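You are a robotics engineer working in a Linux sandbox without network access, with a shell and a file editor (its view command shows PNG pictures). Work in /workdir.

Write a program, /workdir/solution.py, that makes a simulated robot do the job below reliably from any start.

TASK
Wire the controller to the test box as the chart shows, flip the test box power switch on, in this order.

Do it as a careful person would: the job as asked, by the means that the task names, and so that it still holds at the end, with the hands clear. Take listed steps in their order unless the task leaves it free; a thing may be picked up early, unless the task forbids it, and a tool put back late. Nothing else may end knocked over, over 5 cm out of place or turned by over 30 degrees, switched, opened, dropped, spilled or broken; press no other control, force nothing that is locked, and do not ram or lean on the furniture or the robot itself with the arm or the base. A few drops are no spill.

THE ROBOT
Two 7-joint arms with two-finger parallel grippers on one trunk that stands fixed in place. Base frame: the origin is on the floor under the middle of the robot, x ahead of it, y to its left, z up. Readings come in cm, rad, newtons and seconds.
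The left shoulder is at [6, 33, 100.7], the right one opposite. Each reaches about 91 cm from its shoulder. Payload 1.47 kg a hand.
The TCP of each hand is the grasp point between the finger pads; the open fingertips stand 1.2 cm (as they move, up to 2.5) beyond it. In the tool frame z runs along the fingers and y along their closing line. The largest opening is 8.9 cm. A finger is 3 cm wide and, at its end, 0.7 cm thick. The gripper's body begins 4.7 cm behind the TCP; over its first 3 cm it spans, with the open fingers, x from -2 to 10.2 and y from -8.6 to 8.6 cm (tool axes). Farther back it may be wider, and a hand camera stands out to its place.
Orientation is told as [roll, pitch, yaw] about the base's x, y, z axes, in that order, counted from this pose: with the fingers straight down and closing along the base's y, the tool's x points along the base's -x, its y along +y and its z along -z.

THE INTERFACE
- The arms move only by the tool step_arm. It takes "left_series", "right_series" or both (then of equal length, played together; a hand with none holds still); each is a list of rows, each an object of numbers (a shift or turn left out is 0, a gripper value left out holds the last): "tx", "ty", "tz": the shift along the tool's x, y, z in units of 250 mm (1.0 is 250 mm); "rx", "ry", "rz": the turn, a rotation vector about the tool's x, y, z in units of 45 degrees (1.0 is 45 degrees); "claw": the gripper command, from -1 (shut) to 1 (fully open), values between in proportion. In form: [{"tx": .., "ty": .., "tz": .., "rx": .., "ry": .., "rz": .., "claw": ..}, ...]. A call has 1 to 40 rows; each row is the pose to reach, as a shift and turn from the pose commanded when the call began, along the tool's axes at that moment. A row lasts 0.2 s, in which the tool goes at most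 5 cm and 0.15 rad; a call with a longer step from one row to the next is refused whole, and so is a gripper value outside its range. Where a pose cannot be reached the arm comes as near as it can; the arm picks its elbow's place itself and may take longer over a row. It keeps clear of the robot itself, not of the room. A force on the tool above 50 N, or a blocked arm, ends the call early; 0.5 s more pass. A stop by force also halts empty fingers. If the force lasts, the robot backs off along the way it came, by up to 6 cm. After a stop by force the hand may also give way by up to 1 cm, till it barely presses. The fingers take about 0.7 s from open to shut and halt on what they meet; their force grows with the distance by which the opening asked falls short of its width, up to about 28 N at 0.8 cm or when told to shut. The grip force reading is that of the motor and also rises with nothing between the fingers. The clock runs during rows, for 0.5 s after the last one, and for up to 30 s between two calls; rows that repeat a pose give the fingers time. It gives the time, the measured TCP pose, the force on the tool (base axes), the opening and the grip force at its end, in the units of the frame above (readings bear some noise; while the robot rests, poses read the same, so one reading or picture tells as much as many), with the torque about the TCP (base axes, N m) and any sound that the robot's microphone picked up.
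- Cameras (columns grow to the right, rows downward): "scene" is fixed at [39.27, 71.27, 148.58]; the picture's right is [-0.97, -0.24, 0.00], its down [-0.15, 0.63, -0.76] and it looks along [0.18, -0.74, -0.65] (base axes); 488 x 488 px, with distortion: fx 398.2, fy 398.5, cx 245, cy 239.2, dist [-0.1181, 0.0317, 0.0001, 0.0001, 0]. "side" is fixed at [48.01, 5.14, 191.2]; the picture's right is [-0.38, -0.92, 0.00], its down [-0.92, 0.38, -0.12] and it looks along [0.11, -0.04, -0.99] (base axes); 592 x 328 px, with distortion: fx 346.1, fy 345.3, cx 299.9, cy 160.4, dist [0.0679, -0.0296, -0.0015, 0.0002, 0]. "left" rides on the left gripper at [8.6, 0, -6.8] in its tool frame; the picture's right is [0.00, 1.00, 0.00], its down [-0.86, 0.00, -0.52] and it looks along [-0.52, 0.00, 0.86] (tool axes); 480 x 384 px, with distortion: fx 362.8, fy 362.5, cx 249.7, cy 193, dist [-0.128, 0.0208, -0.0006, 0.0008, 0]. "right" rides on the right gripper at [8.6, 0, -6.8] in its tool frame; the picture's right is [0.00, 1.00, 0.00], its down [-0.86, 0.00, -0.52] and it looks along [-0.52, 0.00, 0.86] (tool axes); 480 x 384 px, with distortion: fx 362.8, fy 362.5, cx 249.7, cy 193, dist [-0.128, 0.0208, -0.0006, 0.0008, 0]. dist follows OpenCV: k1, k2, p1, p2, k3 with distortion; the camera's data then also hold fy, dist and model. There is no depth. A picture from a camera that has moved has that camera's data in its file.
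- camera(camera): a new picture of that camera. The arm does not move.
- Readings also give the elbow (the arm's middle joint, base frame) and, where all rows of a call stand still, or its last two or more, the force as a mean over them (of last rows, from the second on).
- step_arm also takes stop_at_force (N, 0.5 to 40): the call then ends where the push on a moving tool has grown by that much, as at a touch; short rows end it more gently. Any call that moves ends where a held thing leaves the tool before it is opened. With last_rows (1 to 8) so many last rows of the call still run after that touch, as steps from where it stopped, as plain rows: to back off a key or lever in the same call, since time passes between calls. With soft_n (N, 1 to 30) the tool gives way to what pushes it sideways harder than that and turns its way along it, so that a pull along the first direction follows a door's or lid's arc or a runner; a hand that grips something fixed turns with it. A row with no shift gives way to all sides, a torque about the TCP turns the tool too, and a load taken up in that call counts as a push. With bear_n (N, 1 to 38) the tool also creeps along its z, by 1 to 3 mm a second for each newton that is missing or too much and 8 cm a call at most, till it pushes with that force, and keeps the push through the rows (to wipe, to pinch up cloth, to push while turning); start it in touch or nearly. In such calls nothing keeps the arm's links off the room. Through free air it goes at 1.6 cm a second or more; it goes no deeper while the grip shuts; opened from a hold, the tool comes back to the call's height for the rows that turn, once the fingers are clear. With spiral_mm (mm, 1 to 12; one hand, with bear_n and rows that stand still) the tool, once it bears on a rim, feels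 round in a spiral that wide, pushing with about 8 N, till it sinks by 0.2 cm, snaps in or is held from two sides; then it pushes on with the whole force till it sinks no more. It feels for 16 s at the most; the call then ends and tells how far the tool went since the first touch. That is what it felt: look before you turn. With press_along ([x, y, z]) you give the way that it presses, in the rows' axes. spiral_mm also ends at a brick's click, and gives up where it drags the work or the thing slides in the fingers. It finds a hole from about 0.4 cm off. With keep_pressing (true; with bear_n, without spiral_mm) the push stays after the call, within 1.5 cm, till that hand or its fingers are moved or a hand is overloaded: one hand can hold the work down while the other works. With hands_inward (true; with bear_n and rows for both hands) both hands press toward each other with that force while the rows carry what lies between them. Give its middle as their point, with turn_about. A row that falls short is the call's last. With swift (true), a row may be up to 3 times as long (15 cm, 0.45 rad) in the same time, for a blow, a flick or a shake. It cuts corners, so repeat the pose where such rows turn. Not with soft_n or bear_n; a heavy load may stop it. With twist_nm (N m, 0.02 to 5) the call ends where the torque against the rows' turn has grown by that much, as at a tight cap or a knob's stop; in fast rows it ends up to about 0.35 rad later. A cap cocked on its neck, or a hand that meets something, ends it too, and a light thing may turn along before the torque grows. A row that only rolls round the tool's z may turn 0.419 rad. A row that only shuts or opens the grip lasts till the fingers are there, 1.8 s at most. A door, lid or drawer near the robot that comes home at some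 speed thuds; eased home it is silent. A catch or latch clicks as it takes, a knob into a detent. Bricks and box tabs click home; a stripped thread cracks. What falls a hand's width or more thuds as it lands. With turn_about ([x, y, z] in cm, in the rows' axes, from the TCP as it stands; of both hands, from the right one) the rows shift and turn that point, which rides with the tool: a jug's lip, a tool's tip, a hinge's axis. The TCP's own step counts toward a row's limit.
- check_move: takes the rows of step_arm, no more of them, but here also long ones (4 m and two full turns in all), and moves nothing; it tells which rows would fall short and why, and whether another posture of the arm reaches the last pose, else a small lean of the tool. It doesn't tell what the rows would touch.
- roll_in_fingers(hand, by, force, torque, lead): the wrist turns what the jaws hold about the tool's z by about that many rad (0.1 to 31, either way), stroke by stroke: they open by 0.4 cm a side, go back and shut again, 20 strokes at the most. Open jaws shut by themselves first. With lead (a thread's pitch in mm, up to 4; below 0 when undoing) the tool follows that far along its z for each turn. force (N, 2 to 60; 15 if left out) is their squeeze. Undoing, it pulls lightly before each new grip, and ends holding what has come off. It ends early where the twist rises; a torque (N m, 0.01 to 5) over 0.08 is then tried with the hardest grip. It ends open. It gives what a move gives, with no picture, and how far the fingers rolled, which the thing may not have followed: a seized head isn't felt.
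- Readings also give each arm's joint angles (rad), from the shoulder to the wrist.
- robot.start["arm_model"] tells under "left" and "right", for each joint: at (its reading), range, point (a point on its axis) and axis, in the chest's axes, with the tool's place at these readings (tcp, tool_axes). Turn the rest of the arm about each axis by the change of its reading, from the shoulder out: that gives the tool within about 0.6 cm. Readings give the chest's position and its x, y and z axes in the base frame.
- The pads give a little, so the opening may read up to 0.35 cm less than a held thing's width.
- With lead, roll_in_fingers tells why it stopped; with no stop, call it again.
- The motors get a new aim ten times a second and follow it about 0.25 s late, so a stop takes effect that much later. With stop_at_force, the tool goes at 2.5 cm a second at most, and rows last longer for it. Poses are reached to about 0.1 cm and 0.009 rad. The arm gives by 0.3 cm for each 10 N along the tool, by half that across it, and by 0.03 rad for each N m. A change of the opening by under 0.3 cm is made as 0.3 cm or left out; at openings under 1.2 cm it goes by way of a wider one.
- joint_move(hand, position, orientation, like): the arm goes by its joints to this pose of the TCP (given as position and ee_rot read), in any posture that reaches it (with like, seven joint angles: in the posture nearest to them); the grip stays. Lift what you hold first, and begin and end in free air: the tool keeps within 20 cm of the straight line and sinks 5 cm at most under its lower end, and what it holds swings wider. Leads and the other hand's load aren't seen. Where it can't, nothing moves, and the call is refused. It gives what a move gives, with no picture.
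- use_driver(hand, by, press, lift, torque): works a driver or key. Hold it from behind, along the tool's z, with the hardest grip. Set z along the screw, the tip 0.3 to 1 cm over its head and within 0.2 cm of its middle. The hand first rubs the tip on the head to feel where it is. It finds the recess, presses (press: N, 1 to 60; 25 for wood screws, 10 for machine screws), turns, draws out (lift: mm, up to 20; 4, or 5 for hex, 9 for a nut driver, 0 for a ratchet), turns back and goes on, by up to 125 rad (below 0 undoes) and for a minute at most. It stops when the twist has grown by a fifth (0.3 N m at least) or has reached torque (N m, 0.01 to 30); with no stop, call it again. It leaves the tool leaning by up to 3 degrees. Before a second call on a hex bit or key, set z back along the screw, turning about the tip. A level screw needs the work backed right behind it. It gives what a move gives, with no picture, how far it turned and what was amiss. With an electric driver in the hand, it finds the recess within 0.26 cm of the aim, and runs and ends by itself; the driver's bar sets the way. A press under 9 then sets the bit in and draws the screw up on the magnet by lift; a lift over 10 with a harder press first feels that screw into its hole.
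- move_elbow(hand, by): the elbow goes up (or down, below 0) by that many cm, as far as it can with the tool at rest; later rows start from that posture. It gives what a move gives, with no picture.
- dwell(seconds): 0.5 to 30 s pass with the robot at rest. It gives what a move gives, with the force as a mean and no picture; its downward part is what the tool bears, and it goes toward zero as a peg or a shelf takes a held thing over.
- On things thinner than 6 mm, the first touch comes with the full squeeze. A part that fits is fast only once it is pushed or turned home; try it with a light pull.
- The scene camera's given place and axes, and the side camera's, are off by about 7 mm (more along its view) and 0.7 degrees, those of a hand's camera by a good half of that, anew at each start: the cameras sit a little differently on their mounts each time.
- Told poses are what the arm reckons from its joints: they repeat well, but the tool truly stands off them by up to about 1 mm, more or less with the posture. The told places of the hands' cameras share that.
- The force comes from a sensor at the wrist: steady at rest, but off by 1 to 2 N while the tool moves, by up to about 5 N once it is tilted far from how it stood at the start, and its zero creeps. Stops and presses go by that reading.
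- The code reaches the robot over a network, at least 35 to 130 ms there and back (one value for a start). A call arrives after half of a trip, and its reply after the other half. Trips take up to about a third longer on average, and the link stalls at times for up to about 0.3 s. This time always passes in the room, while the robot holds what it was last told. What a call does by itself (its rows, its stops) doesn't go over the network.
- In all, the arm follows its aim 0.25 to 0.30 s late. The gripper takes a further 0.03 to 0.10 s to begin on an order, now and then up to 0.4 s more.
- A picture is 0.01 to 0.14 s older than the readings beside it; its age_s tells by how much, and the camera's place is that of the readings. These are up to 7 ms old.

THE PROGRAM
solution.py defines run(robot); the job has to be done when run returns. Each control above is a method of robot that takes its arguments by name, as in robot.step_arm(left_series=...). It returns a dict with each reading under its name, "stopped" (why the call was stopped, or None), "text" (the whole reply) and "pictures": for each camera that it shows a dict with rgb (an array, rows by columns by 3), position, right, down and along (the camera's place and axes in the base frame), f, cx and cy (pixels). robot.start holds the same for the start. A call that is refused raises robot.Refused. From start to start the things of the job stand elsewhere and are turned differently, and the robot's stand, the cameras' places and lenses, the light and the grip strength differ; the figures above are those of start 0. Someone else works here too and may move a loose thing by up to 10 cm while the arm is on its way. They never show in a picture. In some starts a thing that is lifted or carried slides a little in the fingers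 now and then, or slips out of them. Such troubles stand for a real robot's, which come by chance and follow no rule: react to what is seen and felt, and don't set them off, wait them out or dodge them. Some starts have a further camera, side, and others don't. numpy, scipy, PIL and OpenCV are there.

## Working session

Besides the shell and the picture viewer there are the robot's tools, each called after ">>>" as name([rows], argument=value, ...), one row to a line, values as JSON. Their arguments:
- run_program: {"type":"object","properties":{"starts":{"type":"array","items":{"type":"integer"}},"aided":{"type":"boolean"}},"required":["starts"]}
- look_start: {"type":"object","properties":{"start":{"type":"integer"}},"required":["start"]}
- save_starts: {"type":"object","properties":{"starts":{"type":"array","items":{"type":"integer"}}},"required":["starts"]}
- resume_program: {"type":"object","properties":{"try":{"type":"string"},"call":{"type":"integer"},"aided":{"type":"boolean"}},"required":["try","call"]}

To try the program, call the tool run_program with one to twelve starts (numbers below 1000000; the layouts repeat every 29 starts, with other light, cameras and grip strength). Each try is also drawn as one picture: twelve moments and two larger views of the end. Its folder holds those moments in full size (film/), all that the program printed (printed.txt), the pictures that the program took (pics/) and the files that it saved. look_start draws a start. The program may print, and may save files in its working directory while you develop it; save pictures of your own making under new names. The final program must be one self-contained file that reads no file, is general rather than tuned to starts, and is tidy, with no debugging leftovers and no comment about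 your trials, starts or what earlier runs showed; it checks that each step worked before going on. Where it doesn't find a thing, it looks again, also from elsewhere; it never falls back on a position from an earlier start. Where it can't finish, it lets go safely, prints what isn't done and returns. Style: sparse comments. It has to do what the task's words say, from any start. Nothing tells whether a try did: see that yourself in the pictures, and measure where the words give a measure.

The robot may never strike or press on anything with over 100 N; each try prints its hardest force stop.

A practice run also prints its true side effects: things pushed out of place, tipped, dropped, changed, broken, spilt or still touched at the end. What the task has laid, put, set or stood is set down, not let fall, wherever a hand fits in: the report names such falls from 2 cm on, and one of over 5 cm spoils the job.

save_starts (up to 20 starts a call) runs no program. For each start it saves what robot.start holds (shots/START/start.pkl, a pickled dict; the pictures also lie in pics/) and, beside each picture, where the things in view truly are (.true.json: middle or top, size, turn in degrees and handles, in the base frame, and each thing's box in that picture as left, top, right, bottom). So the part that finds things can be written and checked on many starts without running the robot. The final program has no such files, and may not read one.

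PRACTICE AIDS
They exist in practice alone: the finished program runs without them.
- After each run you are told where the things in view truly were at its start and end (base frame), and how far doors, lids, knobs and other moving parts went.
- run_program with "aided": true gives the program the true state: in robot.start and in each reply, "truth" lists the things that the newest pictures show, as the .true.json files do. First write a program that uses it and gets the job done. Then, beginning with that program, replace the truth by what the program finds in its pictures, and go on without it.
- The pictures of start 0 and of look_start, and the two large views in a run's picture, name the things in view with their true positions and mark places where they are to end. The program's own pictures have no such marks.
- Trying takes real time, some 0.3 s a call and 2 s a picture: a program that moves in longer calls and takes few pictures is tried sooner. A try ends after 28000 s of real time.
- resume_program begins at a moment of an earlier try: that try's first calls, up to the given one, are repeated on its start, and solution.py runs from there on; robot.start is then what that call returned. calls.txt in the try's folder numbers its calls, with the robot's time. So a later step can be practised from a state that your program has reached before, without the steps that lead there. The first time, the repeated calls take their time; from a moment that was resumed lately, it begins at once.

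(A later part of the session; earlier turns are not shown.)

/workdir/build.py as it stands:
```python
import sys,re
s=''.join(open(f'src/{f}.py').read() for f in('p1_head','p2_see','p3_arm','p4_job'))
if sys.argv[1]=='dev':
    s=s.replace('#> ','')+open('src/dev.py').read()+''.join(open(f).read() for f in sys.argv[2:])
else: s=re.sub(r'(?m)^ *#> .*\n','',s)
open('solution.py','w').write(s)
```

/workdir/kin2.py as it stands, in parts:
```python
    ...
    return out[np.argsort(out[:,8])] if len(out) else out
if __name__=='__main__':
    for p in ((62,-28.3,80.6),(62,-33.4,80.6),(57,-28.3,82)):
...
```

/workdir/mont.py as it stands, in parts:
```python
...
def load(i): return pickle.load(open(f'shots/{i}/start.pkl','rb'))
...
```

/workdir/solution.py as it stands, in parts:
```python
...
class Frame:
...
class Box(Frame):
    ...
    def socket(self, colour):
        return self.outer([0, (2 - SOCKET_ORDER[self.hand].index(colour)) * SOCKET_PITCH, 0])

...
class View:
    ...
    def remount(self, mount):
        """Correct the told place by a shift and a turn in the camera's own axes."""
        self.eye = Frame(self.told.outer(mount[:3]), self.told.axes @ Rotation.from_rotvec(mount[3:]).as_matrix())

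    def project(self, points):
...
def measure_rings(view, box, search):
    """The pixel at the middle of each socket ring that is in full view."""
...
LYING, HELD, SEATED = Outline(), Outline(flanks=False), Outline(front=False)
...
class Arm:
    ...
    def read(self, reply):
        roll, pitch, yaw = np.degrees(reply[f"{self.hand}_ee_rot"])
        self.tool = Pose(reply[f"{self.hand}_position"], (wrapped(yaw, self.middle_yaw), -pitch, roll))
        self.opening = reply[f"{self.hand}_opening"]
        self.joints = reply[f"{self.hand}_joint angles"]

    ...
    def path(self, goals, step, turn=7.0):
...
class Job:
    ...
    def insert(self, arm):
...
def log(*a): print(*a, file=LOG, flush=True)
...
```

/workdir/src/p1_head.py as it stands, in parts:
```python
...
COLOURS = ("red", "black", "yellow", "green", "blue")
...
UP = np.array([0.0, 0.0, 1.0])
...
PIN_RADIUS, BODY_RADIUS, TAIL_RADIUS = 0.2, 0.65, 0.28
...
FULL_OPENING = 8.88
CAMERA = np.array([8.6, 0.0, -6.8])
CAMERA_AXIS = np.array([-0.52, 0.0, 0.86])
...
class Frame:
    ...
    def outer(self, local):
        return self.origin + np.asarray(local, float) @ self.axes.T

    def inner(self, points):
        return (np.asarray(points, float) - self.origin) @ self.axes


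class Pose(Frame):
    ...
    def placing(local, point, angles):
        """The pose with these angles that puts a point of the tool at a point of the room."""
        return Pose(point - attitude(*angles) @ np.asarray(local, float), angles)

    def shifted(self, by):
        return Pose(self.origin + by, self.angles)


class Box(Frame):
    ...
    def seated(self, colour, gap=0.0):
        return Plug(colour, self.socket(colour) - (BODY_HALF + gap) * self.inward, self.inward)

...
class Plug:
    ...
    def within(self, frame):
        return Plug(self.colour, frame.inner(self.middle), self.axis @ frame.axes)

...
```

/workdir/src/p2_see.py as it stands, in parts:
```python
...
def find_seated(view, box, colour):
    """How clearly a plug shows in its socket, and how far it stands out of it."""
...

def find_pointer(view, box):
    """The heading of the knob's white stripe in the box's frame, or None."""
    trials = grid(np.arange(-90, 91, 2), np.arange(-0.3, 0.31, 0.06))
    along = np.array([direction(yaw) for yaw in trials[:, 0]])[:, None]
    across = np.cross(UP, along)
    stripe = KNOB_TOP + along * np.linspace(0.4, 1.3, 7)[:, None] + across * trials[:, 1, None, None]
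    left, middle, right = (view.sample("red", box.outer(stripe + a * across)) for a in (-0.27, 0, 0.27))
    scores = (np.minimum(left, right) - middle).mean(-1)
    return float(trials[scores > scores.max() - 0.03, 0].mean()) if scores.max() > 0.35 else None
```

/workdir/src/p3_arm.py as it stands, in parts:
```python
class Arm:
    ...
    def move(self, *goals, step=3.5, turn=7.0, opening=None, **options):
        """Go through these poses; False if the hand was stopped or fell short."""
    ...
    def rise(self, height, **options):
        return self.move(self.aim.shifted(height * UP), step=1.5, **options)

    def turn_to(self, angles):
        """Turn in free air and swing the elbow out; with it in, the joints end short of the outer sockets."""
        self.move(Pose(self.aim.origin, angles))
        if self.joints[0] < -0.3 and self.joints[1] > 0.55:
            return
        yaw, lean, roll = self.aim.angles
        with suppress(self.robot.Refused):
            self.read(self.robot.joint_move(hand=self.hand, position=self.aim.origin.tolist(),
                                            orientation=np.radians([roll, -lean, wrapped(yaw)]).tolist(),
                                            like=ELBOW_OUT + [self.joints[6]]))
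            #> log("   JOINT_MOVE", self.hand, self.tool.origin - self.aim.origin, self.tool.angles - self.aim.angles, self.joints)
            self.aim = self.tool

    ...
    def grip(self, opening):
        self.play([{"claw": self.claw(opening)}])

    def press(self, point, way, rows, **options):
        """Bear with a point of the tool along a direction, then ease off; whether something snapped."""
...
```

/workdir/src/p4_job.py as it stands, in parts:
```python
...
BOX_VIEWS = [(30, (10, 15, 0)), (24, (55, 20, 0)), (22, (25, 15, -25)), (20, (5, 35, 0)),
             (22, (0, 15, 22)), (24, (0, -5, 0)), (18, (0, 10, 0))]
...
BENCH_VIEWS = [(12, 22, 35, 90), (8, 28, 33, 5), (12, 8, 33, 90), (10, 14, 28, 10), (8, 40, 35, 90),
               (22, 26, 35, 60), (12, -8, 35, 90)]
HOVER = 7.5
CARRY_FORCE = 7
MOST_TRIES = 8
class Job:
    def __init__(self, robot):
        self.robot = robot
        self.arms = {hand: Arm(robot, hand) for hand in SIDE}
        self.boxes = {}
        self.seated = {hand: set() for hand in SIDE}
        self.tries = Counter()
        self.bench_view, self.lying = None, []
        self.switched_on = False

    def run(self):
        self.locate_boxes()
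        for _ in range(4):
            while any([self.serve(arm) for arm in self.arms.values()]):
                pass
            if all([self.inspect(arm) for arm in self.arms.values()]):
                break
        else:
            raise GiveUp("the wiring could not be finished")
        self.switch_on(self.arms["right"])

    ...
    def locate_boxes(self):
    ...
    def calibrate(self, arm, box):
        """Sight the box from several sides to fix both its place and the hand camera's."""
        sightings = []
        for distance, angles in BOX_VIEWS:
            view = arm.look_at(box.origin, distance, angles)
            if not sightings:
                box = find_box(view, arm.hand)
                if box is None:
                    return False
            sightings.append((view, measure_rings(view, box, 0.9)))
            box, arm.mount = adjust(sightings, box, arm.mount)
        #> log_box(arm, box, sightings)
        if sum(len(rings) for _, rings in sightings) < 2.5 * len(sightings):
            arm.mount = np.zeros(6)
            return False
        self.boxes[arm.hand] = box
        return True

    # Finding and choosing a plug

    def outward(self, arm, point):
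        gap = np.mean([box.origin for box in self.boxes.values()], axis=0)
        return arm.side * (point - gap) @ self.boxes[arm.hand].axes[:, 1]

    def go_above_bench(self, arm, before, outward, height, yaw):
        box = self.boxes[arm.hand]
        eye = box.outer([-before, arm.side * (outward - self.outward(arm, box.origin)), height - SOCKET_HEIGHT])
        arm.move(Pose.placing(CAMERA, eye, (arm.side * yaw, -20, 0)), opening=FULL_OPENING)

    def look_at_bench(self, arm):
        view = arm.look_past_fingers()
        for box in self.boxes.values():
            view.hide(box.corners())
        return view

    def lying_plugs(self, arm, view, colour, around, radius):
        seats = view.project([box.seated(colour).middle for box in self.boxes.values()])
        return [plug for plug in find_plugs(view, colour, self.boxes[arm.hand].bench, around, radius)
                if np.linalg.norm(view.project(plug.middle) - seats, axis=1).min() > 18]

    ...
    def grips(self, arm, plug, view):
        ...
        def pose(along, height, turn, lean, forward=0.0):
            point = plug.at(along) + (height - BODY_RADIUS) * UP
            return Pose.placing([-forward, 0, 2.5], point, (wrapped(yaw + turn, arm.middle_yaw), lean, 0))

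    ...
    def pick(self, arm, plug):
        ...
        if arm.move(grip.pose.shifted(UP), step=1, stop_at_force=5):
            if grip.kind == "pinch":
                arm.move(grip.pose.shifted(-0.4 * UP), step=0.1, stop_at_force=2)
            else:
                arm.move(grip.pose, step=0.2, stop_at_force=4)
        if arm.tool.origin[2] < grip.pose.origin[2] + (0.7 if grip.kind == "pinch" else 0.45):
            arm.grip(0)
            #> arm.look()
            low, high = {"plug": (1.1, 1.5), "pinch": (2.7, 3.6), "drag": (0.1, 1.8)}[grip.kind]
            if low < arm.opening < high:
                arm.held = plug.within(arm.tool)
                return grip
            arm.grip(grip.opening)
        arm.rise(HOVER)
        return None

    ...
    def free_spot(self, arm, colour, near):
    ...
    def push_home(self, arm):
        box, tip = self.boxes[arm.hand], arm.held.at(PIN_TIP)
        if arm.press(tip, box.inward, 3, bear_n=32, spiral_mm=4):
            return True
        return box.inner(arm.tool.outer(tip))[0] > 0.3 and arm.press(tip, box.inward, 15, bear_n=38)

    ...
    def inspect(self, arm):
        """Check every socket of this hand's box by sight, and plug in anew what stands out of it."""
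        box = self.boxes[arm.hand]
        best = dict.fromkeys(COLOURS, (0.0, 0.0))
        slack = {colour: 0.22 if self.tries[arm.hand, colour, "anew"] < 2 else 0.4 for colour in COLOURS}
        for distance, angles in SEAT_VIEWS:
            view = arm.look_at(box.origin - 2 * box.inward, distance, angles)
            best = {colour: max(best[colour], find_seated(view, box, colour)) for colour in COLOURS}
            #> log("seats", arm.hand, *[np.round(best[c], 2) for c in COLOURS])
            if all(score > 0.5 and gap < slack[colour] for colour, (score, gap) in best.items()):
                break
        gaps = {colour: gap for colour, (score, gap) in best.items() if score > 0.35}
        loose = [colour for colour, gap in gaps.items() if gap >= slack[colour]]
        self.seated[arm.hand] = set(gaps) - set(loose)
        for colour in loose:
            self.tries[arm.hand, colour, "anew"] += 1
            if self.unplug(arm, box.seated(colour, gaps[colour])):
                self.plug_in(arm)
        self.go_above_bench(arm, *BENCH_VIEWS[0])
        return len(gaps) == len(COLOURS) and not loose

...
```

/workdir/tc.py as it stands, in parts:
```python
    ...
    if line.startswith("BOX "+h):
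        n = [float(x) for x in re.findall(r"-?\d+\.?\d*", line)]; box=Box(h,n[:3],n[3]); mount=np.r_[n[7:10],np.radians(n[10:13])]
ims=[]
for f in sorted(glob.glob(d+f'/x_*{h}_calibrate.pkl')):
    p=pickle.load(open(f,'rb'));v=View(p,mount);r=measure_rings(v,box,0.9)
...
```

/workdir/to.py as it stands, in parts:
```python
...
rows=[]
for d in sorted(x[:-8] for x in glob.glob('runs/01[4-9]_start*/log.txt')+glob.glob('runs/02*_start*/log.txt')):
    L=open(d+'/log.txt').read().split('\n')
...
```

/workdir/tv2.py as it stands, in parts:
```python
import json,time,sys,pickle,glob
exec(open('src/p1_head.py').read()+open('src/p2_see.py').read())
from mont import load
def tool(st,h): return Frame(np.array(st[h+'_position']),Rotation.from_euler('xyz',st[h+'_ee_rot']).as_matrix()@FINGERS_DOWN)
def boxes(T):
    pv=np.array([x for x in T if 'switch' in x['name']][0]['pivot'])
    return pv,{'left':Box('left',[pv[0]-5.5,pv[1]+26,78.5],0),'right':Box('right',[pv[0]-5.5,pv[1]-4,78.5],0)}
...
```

```bash
cd /workdir && cat > cal0.py <<'E'
import glob,re,pickle,numpy as np,os,sys
os.chdir('tmp'); sys.path.insert(0,'..')
from solution import *
os.chdir('..')
from multiprocessing import Pool
def one(a):
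    d,h=a
    L=open(d+'/log.txt').read().split('\n')
    for line in L:
        if line.startswith("BOX "+h):
            n = [float(x) for x in re.findall(r"-?\d+\.?\d*", line)]; box=Box(h,n[:3],n[3]); mount=np.r_[n[7:10],np.radians(n[10:13])]; true=np.array(n[:3])-n[4:7]
    out=[]
    for f in sorted(glob.glob(d+f'/x_*{h}_calibrate.pkl')):
        p=pickle.load(open(f,'rb'));v=View(p,mount);r=measure_rings(v,box,0.9)
        k=int(f.split('/x_')[1][:3]); i=L.index(f'   pic {k} calibrate')
        q=eval(re.search(r'q (\[.*?\])',L[i-1])[1])
        out.append(dict(pic={k:p[k] for k in p if k not in('rgb','state')},rings=r,q=np.array(q)))
    errs=[[float(x) for x in re.findall(r"-?\d+\.?\d*(?:e-?\d+)?", l.split('err')[1].split('tilt')[0])] for i,l in enumerate(L) if l.startswith('  HELD') and float(l.split()[2])>0.6 and any(x.startswith('      '+h[0]) for x in L[i-2:i]) and 'None' not in l]
    return dict(d=d[5:],h=h,box=(box.origin,box.yaw),mount=mount,true=true.round(1),views=out,held=np.median(errs,0) if errs else None)
if __name__=='__main__':
    ds=sorted(x[:-8] for x in glob.glob('runs/01[4-7]_start*/log.txt')+glob.glob('runs/020*_start*/log.txt'))
    with Pool(4) as P: R=P.map(one,[(d,h) for d in ds for h in('left','right')])
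    pickle.dump(R,open('cal.pkl','wb'))
    print(len(R), {(r['h'],r['views'][0]['pic']['f'],r['views'][0]['pic']['cx']) for r in R}.__len__())
    for r in R[-6:]: p=r['views'][0]['pic'];print(r['d'],r['h'],p['f'],p['fy'],p['cx'],p['cy'],list(p['dist']),r['held'])
E
nproc; python3 cal0.py
```

```text
2multiprocessing.pool.RemoteTraceback: 
"""
Traceback (most recent call last):
  File "/workdir/cal0.py", line 16, in one
    q=eval(re.search(r'q (\[.*?\])',L[i-1])[1])
           ~~~~~~~~~~~~~~~~~~~~~~~~~~~~~~~~^^^
TypeError: 'NoneType' object is not subscriptable
"""

The above exception was the direct cause of the following exception:

Traceback (most recent call last):
  File "/workdir/cal0.py", line 22, in <module>
    with Pool(4) as P: R=P.map(one,[(d,h) for d in ds for h in('left','right')])
                         ~~~~~^^^^^^^^^^^^^^^^^^^^^^^^^^^^^^^^^^^^^^^^^^^^^^^^^^
TypeError: 'NoneType' object is not subscriptable
```

```bash
cd /workdir && sed -i "s|runs/01\[4-7\]_start|runs/01[67]_start|; s|Pool(4)|Pool(2)|" cal0.py && python3 cal0.py 2>&1 | tail -12 | cut -c1-250
```

```text
  File "/workdir/cal0.py", line 22, in <module>
    with Pool(2) as P: R=P.map(one,[(d,h) for d in ds for h in('left','right')])
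                         ~~~~~^^^^^^^^^^^^^^^^^^^^^^^^^^^^^^^^^^^^^^^^^^^^^^^^^^
    return self._map_async(func, iterable, mapstar, chunksize).get()
           ~~~~~~~~~~~~~~~~~~~~~~~~~~~~~~~~~~~~~~~~~~~~~~~~~~~~~~~^^
    raise self._value
  File "<string>", line 1
    [ 0.74  0.08 -0.06  2.01 -0.25  0.89 -2.15]
      ^^^^^^^^^^^^^^^^
SyntaxError: invalid syntax. Perhaps you forgot a comma?
```

```bash
cd /workdir && python3 - <<'E'
s=open('cal0.py').read()
s=s.replace("""q=eval(re.search(r'q (\\[.*?\\])',L[i-1])[1])""","""q=[float(x) for x in re.findall(r'-?[\\d.]+',re.search(r'q (\\[.*?\\])',L[i-1])[1])]""")
open('cal0.py','w').write(s)
E
python3 cal0.py 2>&1 | tail -8 | cut -c1-250
```

```text
52 2
020_start75 left 362.8 362.5 249.7 193.0 [np.float64(-0.128), np.float64(0.0208), np.float64(-0.0006), np.float64(0.0008), np.float64(0.0)] [ 0.18  0.17 -0.16]
020_start75 right 362.8 362.5 249.7 193.0 [np.float64(-0.128), np.float64(0.0208), np.float64(-0.0006), np.float64(0.0008), np.float64(0.0)] [ 0.08  0.03 -0.04]
020_start77 left 362.8 362.5 249.7 193.0 [np.float64(-0.128), np.float64(0.0208), np.float64(-0.0006), np.float64(0.0008), np.float64(0.0)] [ 0.12  0.04 -0.19]
020_start77 right 362.8 362.5 249.7 193.0 [np.float64(-0.128), np.float64(0.0208), np.float64(-0.0006), np.float64(0.0008), np.float64(0.0)] [ 0.09  0.02 -0.01]
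020_start84 left 362.8 362.5 249.7 193.0 [np.float64(-0.128), np.float64(0.0208), np.float64(-0.0006), np.float64(0.0008), np.float64(0.0)] [ 0.05  0.08 -0.27]
020_start84 right 362.8 362.5 249.7 193.0 [np.float64(-0.128), np.float64(0.0208), np.float64(-0.0006), np.float64(0.0008), np.float64(0.0)] [-0.41  0.01 -0.1 ]
```

```bash
cd /workdir && cat > cal1.py <<'E'
import pickle,numpy as np,os,sys,glob
os.chdir('tmp'); sys.path.insert(0,'..')
from solution import *
os.chdir('..')
R=pickle.load(open('cal.pkl','rb'))
M=pickle.load(open(sorted(glob.glob('shots/*/start.pkl'))[0],'rb'))['arm_model']
def joints(h,q):
    m=M[h];T=np.eye(3);t=np.zeros(3);out=[]
    for i in range(7):
        a=T@np.array(m['axis'][i]);p=T@np.array(m['point'][i])+t
        out.append((a,p+[0,0,100.7]))
        Q=Rotation.from_rotvec(a*(q[i]-m['at'][i])).as_matrix()
        T=Q@T;t=Q@(t-p)+p
    return out
def mk(p):
    v=View.__new__(View)
    axes=np.array([p["right"],p["down"],p["along"]],float).T
    v.told0=v.told=Frame(np.array(p["position"],float),Rotation.from_matrix(axes).as_matrix())
    v.f0=v.focal=np.array([p['f'],p['fy']]);v.c0=v.centre=np.array([p['cx'],p['cy']]);v.d0=v.dist=np.array(p['dist'],float)
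    return v
def fit(r,lens=0,jo=0,sig=0.3,ts=0):
    h=r['h'];vs=[(mk(w['pic']),w['rings'],joints(h,w['q'])) for w in r['views']]
    sp=np.array([.35,.35,.45,.008,.008,.008])
    def res(x,raw=False):
        b=Box(h,x[6:9],x[9]);E=[]
        for k,(v,rings,J) in enumerate(vs):
            w=sum(a*d for (a,p),d in zip(J,x[14:21]*jo));s=sum(np.cross(a,v.told0.origin-p)*d for (a,p),d in zip(J,x[14:21]*jo))
            s=s+ts*x[21+3*k:24+3*k]
            v.told=Frame(v.told0.origin+s,Rotation.from_rotvec(w).as_matrix()@v.told0.axes)
            v.focal=v.f0*(1+.01*lens*x[10]);v.centre=v.c0+3*lens*x[11:13];v.dist=v.d0+[.01*lens*x[13],0,0,0,0]
            v.remount(x[:6])
            if rings: E.append((v.project([b.socket(c) for c in rings])-np.array(list(rings.values()))).ravel())
        E=np.concatenate(E)
        return E if raw else np.r_[E/sig,x[:6]/sp,x[10:]]
    x0=np.r_[r['mount'],r['box'][0],r['box'][1],np.zeros(11+(21 if ts else 0))]
    f=least_squares(res,x0,x_scale=np.r_[sp,np.ones(len(x0)-6)],loss='soft_l1',f_scale=3)
    return f.x,res(f.x,True)
if __name__=='__main__':
  for r in R:
    if (r['d'],r['h']) not in [('020_start84','right'),('020_start68','right'),('020_start69','right'),('016_start37','left'),('020_start58','left'),('020_start73','left'),('020_start77','left'),('020_start64','left')]: continue
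    print(r['d'],r['h'],'held',r['held'])
    for name,kw in (('plain',{}),('lens',dict(lens=1)),('joints',dict(jo=.002)),('shift',dict(ts=.07))):
        x,e=fit(r,**kw)
        print('   ',name,'rms %.2f'%e.std(),'box',x[6:9]-r['true'],'%.2f'%x[9],'mount',x[:3],np.degrees(x[3:6]),x[10:14] if name=='lens' else x[14:21]*2 if name=='joints' else '')
E
python3 cal1.py
```

```text
016_start37 left held [-0.02  0.07 -0.4 ]Traceback (most recent call last):
  File "/workdir/cal1.py", line 43, in <module>
    x,e=fit(r,**kw)
        ~~~^^^^^^^^
  File "/workdir/cal1.py", line 36, in fit
    f=least_squares(res,x0,x_scale=np.r_[sp,np.ones(len(x0)-6)],loss='soft_l1',f_scale=3)
    return func(*args, **kwargs)
    vector_fun = VectorFunction(
        fun_wrapped,
    ...<6 lines>...
        workers=workers
    )
    self._update_fun()
    ~~~~~~~~~~~~~~~~^^
    self.f = self.fun_wrapped(xp_copy(self.x))
             ~~~~~~~~~~~~~~~~^^^^^^^^^^^^^^^^^
    return np.atleast_1d(self.fun(x))
                         ~~~~~~~~^^^
    return self.f(x, *self.args, **self.kwargs)
           ~~~~~~^^^^^^^^^^^^^^^^^^^^^^^^^^^^^^
  File "/workdir/cal1.py", line 28, in res
    s=s+ts*x[21+3*k:24+3*k]
      ~^~~~~~~~~~~~~~~~~~~~
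ValueError: operands could not be broadcast together with shapes (3,) (0,) 
```

```bash
cd /workdir && sed -i 's|            s=s+ts\*x\[21+3\*k:24+3\*k\]|            if ts: s=s+ts*x[21+3*k:24+3*k]|' cal1.py && python3 cal1.py 2>&1 | cut -c1-200
```

```text
016_start37 left held [-0.02  0.07 -0.4 ]
    plain rms 0.47 box [-0.1   0.14 -0.36] 0.12 mount [-0.02  0.03 -0.49] [-0.43  0.56  0.41] 
    lens rms 0.46 box [-0.1   0.14 -0.35] 0.05 mount [-0.03  0.03 -0.4 ] [-0.22  0.21  0.46] [-0.37 -0.74 -0.44 -0.32]
    joints rms 0.09 box [-0.21  0.1  -0.28] 0.09 mount [-0.02  0.22 -0.64] [-0.31  0.41  0.23] [-0.01  2.03  1.39 -0.78 -1.89  3.45 -0.17]
    shift rms 0.04 box [-0.08  0.15 -0.36] -0.04 mount [ 0.07  0.08 -0.49] [-0.33  0.33  0.53] 
020_start58 left held [ 0.11  0.13 -0.08]
    plain rms 0.21 box [-0.08  0.1  -0.07] 0.19 mount [0.2  0.3  0.06] [-0.15 -0.21  0.07] 
    lens rms 0.21 box [-0.08  0.1  -0.07] 0.17 mount [0.2  0.3  0.06] [-0.09 -0.27  0.09] [ 0.02 -0.14 -0.12 -0.11]
    joints rms 0.11 box [-0.17  0.08 -0.11] 0.28 mount [0.18 0.31 0.02] [-0.18 -0.19 -0.01] [ 0.01  0.57  0.65  0.56  0.65  0.79 -0.09]
    shift rms 0.04 box [-0.09  0.08 -0.08] 0.19 mount [0.2  0.28 0.06] [-0.15 -0.24  0.07] 
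020_start64 left held [ 0.2   0.15 -0.03]
    plain rms 0.32 box [ 0.21  0.06 -0.01] -0.11 mount [ 0.47 -0.11  0.31] [-0.22 -0.04  0.05] 
    lens rms 0.31 box [ 0.21  0.06 -0.01] -0.09 mount [ 0.46 -0.11  0.37] [-0.01 -0.01  0.03] [-0.31  0.06 -0.44  0.12]
    joints rms 0.14 box [ 0.08 -0.01 -0.07] -0.00 mount [ 0.39 -0.2   0.3 ] [-0.41  0.11  0.05] [ 0.02 -1.28  0.75  2.45  2.49 -0.46 -0.15]
    shift rms 0.04 box [0.21 0.05 0.01] 0.04 mount [ 0.39 -0.13  0.29] [-0.28  0.11 -0.07] 
020_start68 right held [ 0.05 -0.05 -0.03]
    plain rms 0.12 box [-0.01 -0.12 -0.03] -0.03 mount [-0.34 -0.14 -0.42] [-0.24  0.3   0.17] 
    lens rms 0.11 box [-0.   -0.12 -0.03] -0.05 mount [-0.34 -0.14 -0.42] [-0.03  0.19  0.18] [-0.   -0.23 -0.45 -0.13]
    joints rms 0.07 box [-0.03 -0.08 -0.05] -0.07 mount [-0.32 -0.12 -0.44] [-0.21  0.28  0.22] [-0.    1.03  0.61 -0.53  0.17  0.22 -0.09]
    shift rms 0.04 box [ 0.01 -0.1  -0.04] -0.08 mount [-0.29 -0.12 -0.41] [-0.2   0.25  0.19] 
020_start69 right held [ 0.02 -0.03 -0.04]
    plain rms 0.12 box [-0.06 -0.04 -0.01] -0.04 mount [-0.08 -0.14  0.59] [0.23 0.   0.31] 
    lens rms 0.12 box [-0.06 -0.04 -0.01] -0.04 mount [-0.09 -0.14  0.56] [0.09 0.   0.31] [ 0.18 -0.    0.3  -0.01]
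    joints rms 0.08 box [-0.03 -0.1  -0.06] -0.17 mount [-0.09 -0.16  0.62] [ 0.21 -0.03  0.37] [ 0.01  1.33 -0.75 -0.4   0.4  -0.58  0.32]
    shift rms 0.02 box [-0.06 -0.03  0.01] -0.01 mount [-0.09 -0.15  0.58] [0.2  0.03 0.29] 
020_start73 left held [ 0.08 -0.12  0.01]
    plain rms 0.14 box [ 0.1  -0.13  0.01] 0.07 mount [-0.21 -0.11  0.12] [-0.15 -0.25  0.47] 
    lens rms 0.14 box [ 0.1  -0.13  0.01] 0.06 mount [-0.21 -0.11  0.12] [-0.1  -0.27  0.47] [-0.01 -0.05 -0.11  0.09]
    joints rms 0.09 box [ 0.11 -0.14 -0.01] -0.01 mount [-0.21 -0.13  0.15] [-0.13 -0.23  0.48] [ 0.   -0.16  0.37  0.22 -0.19 -0.71 -0.48]
    shift rms 0.04 box [ 0.1  -0.11  0.01] -0.01 mount [-0.16 -0.11  0.12] [-0.15 -0.33  0.52] 
020_start77 left held [ 0.12  0.04 -0.19]
    plain rms 0.45 box [ 0.    0.06 -0.15] 0.18 mount [0.24 0.33 0.15] [ 0.1   0.37 -0.04] 
    lens rms 0.44 box [-0.    0.05 -0.14] 0.12 mount [0.24 0.33 0.32] [0.04 0.01 0.  ] [-0.79 -0.75  0.16  0.06]
    joints rms 0.14 box [-0.11  0.13 -0.2 ] 0.18 mount [0.23 0.23 0.18] [-0.1   0.43  0.08] [-0.01 -3.46 -0.27  4.16  1.2  -0.09  0.12]
    shift rms 0.04 box [-0.01  0.08 -0.18] 0.01 mount [0.34 0.23 0.15] [-0.07  0.17  0.05] 
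020_start84 right held [-0.41  0.01 -0.1 ]
    plain rms 0.83 box [-0.02 -0.05  0.03] -0.52 mount [0.17 0.06 0.03] [-0.01 -0.1   0.11] 
    lens rms 0.83 box [-0.02 -0.05  0.04] -0.66 mount [0.16 0.07 0.12] [ 0.18 -0.41  0.22] [-0.4  -0.66 -0.42 -0.41]
    joints rms 0.13 box [-0.08  0.3   0.07] 0.36 mount [0.11 0.06 0.13] [-0.01 -0.03 -0.4 ] [-0.03 -4.71  6.08  1.9  -0.98 -0.76 -0.2 ]
    shift rms 0.08 box [0.01 0.01 0.06] -0.08 mount [0.19 0.19 0.04] [ 0.24 -0.01 -0.21] 
```

```bash
cd /workdir && cat > cal2.py <<'E'
from cal1 import *
import re
def workq(r):
    L=open('runs/'+r['d']+'/log.txt').read().split('\n');Q=[];P=[]
    for i,l in enumerate(L):
        if l.startswith('  HELD') and L[i-2].startswith('      '+r['h'][0]):
            Q.append([float(x) for x in re.findall(r'-?[\d.]+',re.search(r'q (\[.*?\])',L[i-2])[1])])
            P.append([float(x) for x in re.findall(r'-?[\d.]+',re.search(r'\[(.*?)\]',L[i-2])[1])])
    return np.array(Q),np.array(P)
A=[]
for r in R:
    if r['held'] is None or not r['d'].startswith('020'): continue
    x0,e0=fit(r);x,e=fit(r,jo=.003,sig=.12)
    Q,P=workq(r)
    d=np.median([sum(np.cross(a,p0-[0,0,2.4]-p)*dq for (a,p),dq in zip(joints(r['h'],q),x[14:21]*.003)) for q,p0 in zip(Q,P)],0)
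    need=-r['held']+(r['box'][0]-r['true']);pred=d-(x[6:9]-r['box'][0])
    A.append(np.r_[need,pred])
    print(r['d'],r['h'][0],'rms %.2f %.2f'%(e0.std(),e.std()),'need',need,'pred',pred,'dq',(x[15:20]*3).round(1))
A=np.array(A);print(A[:,:3].mean(0),A[:,:3].std(0),(A[:,:3]-A[:,3:]).std(0))
E
python3 cal2.py 2>&1 | cut -c1-200
```

```text
020_start58 l rms 0.21 0.11 need [-0.2  -0.03  0.01] pred [ 0.03 -0.01  0.04] dq [0.8 0.9 0.7 0.6 0.7]
020_start58 r rms 0.12 0.11 need [-0.17 -0.05  0.04] pred [ 0.   -0.05 -0.  ] dq [-0.3  0.3 -0.2 -0.3  0.3]
020_start59 l rms 0.23 0.10 need [-0.1   0.14  0.05] pred [ 0.06  0.11 -0.08] dq [ 1.2  0.3 -2.5  0.2  2. ]
020_start59 r rms 0.18 0.10 need [-0.19 -0.04  0.01] pred [-0.01 -0.05 -0.04] dq [ 0.   0.2 -1.3 -0.3  0.7]
020_start64 l rms 0.32 0.13 need [ 0.01 -0.1   0.02] pred [-0.01  0.01  0.05] dq [-1.7  1.2  2.8  2.6 -0.6]
020_start64 r rms 0.25 0.11 need [ 0.05 -0.06 -0.03] pred [-0.1  -0.03 -0.14] dq [-2.2 -2.3 -0.3 -0.9 -1. ]
020_start66 l rms 0.25 0.14 need [-0.06 -0.06  0.04] pred [-0.06 -0.07  0.05] dq [-1.8 -0.7  1.1  0.8 -1.8]
020_start66 r rms 0.69 0.20 need [-0.02 -0.11 -0.02] pred [ 0.1  -0.01  0.14] dq [ 2.3  3.2  1.2 -1.5 -0.6]
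020_start68 l rms 0.13 0.07 need [-0.13  0.    0.01] pred [-0.05  0.02 -0.14] dq [-2.1 -1.9 -0.1  0.1  0.8]
020_start68 r rms 0.12 0.06 need [-0.05 -0.07 -0.  ] pred [ 0.04 -0.02  0.04] dq [ 1.3  0.9 -0.5  0.1  0.2]
020_start69 l rms 0.10 0.07 need [-0.05  0.01 -0.01] pred [-0.06 -0.01 -0.07] dq [-2.8 -1.   1.8  0.6 -0.7]
020_start69 r rms 0.12 0.08 need [-0.07 -0.01  0.03] pred [-0.03  0.09  0.04] dq [ 1.7 -1.  -0.5  0.5 -0.7]
020_start70 l rms 0.30 0.21 need [-0.27  0.01  0.02] pred [-0.02 -0.04 -0.05] dq [ 0.5 -2.   0.3  1.5  0.7]
020_start70 r rms 0.25 0.18 need [-0.08  0.    0.04] pred [0.04 0.   0.14] dq [-0.2  2.8  0.8 -0.7 -1. ]
020_start71 l rms 0.20 0.13 need [-0.1   0.02  0.02] pred [ 0.02 -0.07 -0.08] dq [ 1.6 -1.4 -0.6  0.1  0.6]
020_start71 r rms 0.18 0.08 need [-0.08 -0.06 -0.01] pred [-0.02  0.07  0.11] dq [-0.6  0.8  1.7  0.5 -1.2]
020_start73 l rms 0.14 0.09 need [ 0.02 -0.01  0.  ] pred [ 0.   -0.02  0.06] dq [-0.1  0.5  0.3 -0.2 -0.8]
020_start73 r rms 0.17 0.10 need [-0.21 -0.02  0.  ] pred [-0.06  0.08 -0.  ] dq [-1.5 -1.3  1.2  0.4 -1.1]
020_start75 l rms 0.18 0.13 need [-0.21 -0.04  0.08] pred [-0.01  0.06 -0.08] dq [-3.5 -0.5  0.3  0.5  1. ]
020_start75 r rms 0.11 0.07 need [-0.09 -0.03  0.01] pred [ 0.   -0.06  0.  ] dq [-0.4  0.3 -0.3 -0.5  0.2]
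020_start77 l rms 0.45 0.14 need [-0.12  0.02  0.05] pred [-0.06 -0.11  0.04] dq [-3.9 -0.7  4.5  1.4 -0.3]
020_start77 r rms 0.31 0.14 need [-0.09  0.03  0.02] pred [-0.04  0.16  0.11] dq [ 1.6 -0.4  1.3  1.6 -2.4]
020_start84 l rms 0.18 0.09 need [-0.15  0.01  0.08] pred [-0.05 -0.06  0.01] dq [-1.5 -0.8  1.5  0.1 -0.7]
020_start84 r rms 0.83 0.12 need [ 0.4  -0.05  0.14] pred [ 0.22 -0.25  0.43] dq [-4.4  6.8  2.4 -1.  -1.1]
[-0.08 -0.02  0.02] [0.13 0.05 0.04] [0.1  0.08 0.1 ]
```

```bash
cd /workdir && cp -r src src_020 && python3 - <<'E'
def sub(f,a,b):
    s=open(f).read(); assert s.count(a)==1,(f,a,s.count(a)); open(f,'w').write(s.replace(a,b))
J='src/p4_job.py'
sub(J,"""        self.locate_boxes()
        for _ in range(4):
            while""","""        self.locate_boxes()
        for arm in self.arms.values():
            self.feel_bench(arm)
        for _ in range(4):
            self.tries.clear()
            while""")
sub(J,"""        self.tries = Counter()
""","""        self.tries, self.replugged = Counter(), Counter()
""")
sub(J,'''        sightings = []
        for distance, angles in BOX_VIEWS:''','''        arm.move(Pose(box.outer([-16, 8 * arm.side, 22]), (30 * arm.side, 0, 0)))
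        arm.swing_elbow_out()
        sightings = []
        for distance, angles in BOX_VIEWS:''')
sub(J,'''        self.boxes[arm.hand] = box
        return True
''','''        self.boxes[arm.hand] = box
        return True

    def feel_bench(self, arm):
        """Touch a clear part of the bench, since a grip that is a little too high misses the plug."""
        box = self.boxes[arm.hand]
        self.go_above_bench(arm, *BENCH_VIEWS[0])
        self.bench_view = self.look_at_bench(arm)
        spot = self.free_spot(arm, None, box.origin) - BODY_RADIUS * UP
        pose = Pose.placing(FINGERTIP, spot, (box.yaw + 90 * arm.side, 0, 0))
        arm.turn_to(pose.angles)
        arm.move(pose.shifted(HOVER * UP), opening=1.3)
        if arm.move(pose.shifted(UP), step=1, stop_at_force=5):
            arm.move(pose.shifted(-0.6 * UP), step=0.06, stop_at_force=3)
            #> log("TOUCH", arm.hand, spot, "felt-seen %.2f" % (arm.tool.origin[2] - pose.origin[2]), "felt %.2f" % (arm.tool.origin[2] - 2.5))
            box.bench += min(arm.tool.origin[2] - pose.origin[2], 0.1)
        arm.rise(HOVER)
        self.go_above_bench(arm, *BENCH_VIEWS[0])
''')
sub(J,"Pose.placing([-forward, 0, 2.5], point,","Pose.placing(FINGERTIP - [forward, 0, 0], point,")
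sub(J,'''        seats = view.project([box.seated(colour).middle for box in self.boxes.values()])''',
'''        seats = view.project([box.seated(colour, gap).middle for box in self.boxes.values() for gap in (0, 0.7, 1.4)])''')
sub(J,'''            low, high = {"plug": (1.1, 1.5), "pinch": (2.7, 3.6), "drag": (0.1, 1.8)}[grip.kind]
            if low < arm.opening < high:
                arm.held = plug.within(arm.tool)
                return grip
''','''            low, high = HOLDING[grip.kind]
            if low < arm.opening < high:
                arm.held = plug.within(arm.tool)
                self.tries[arm.hand, plug.colour, "plug"] = 0
                return grip
            if arm.opening > high:  # another lead is caught too, so try another kind of grip
                self.tries[arm.hand, plug.colour, grip.kind] += 2
''')
sub(J,'''HOVER = 7.5
''','''# The range of openings in which each kind of grip holds the plug and nothing else.
HOLDING = {"plug": (1.1, 1.345), "pinch": (2.7, 3.6), "drag": (0.1, 1.8)}
HOVER = 7.5
''')
sub(J,'''        return box.inner(arm.tool.outer(tip))[0] > 0.3 and arm.press(tip, box.inward, 15, bear_n=38)''',
'''        entered = arm.opening > 1 and box.inner(arm.tool.outer(tip))[0] > 0.3
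        return entered and arm.press(tip, box.inward, 15, bear_n=38)''')
sub(J,'''0.22 if self.tries[arm.hand, colour, "anew"] < 2''','''0.22 if self.replugged[arm.hand, colour] < 2''')
sub(J,'''self.tries[arm.hand, colour, "anew"] += 1''','''self.replugged[arm.hand, colour] += 1''')
sub(J,'''            best = {colour: max(best[colour], find_seated(view, box, colour)) for colour in COLOURS}
''','''            best = {colour: max(best[colour], seen) for colour, seen in find_all_seated(view, box).items()}
''')
S='src/p2_see.py'
sub(S,'''def find_pointer(''','''def find_all_seated(view, box):
    """As find_seated for every colour, less the offset that the plugs of one picture share."""
    found = {colour: find_seated(view, box, colour) for colour in COLOURS}
    clear = [gap for score, gap in found.values() if score > 0.5]
    shared = min(np.median(clear), 0.5) if len(clear) > 2 else 0
    return {colour: (score, gap - shared) for colour, (score, gap) in found.items()}


def find_pointer(''')
A='src/p3_arm.py'
sub(A,'''    def turn_to(self, angles):
        """Turn in free air and swing the elbow out; with it in, the joints end short of the outer sockets."""
        self.move(Pose(self.aim.origin, angles))
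''','''    def turn_to(self, angles):
        self.move(Pose(self.aim.origin, angles))
        self.swing_elbow_out()

    def swing_elbow_out(self):
        """Take up the working posture; with the elbow in, the joints end short of the outer sockets."""
''')
sub('src/p1_head.py','''CAMERA = np''','''FINGERTIP = np.array([0.0, 0.0, 2.5])
CAMERA = np''')
E
cat > only_cal.py <<'E'

def _only(self):
    self.locate_boxes()
    for arm in self.arms.values():
        self.feel_bench(arm)
Job.run = _only
Job.report = lambda self: None
E
python3 build.py dev only_cal.py && python3 -m py_compile solution.py; cat ts.py; grep seats runs/020_start75/log.txt
```

```text
import glob,re,pickle,numpy as np,os
os.makedirs('tmp',exist_ok=True); os.chdir('tmp')
import sys; sys.path.insert(0,'..')
from solution import *
os.chdir('..')
def fs(view, box, colour, px):
    trials = grid(np.arange(-0.4, 1.7, 0.05), [-0.15, -0.05, 0.05, 0.15], [-0.06, 0, 0.06])
    axes = unit(box.inward + trials[:, 2:] * box.axes[:, 1])
    middles = box.socket(colour) + trials[:, 1:2] * box.axes[:, 1] - (BODY_HALF + trials[:, :1]) * axes
    scores = SEATED.contrast(view, colour, middles, axes, px)
    return float(scores.max()), float(trials[scores > scores.max()-0.02, 0].mean())
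out={2.5:[],1.5:[]};names=[]
for d in sorted(glob.glob('runs/01[467]_start*')):
    B={}
    for line in open(d+'/log.txt'):
        if line.startswith("BOX"):
            h = line.split()[1]; n = [float(x) for x in re.findall(r"-?\d+\.?\d*", line)]; B[h]=Box(h,n[:3],n[3])
    for f in sorted(glob.glob(d+'/x_*inspect.pkl')):
        p=pickle.load(open(f,'rb'));h=f.split('_')[-2];v=View(p,p['mount'])
        names.append(d[5:]+h)
        for px in out: out[px].append([fs(v,B[h],c,px) for c in COLOURS])
for px in out:
    a=np.array(out[px]);g=a[...,1];r=g-np.median(g,1,keepdims=True)
    print(px,'mean',r.mean(0),'sd',r.std(0),'minscore',np.sort(a[...,0].ravel())[:5])
    for k in np.argsort(-r.max(1))[:5]: print('  ',names[k],g[k],r[k],a[k,:,0])
seats left [ 0.99 -0.06] [ 0.83 -0.05] [0.85 0.21] [ 0.97 -0.01] [ 0.95 -0.03]
seats right [ 0.97 -0.  ] [0.97 0.07] [0.95 0.05] [0.96 0.01] [0.97 0.05]
```

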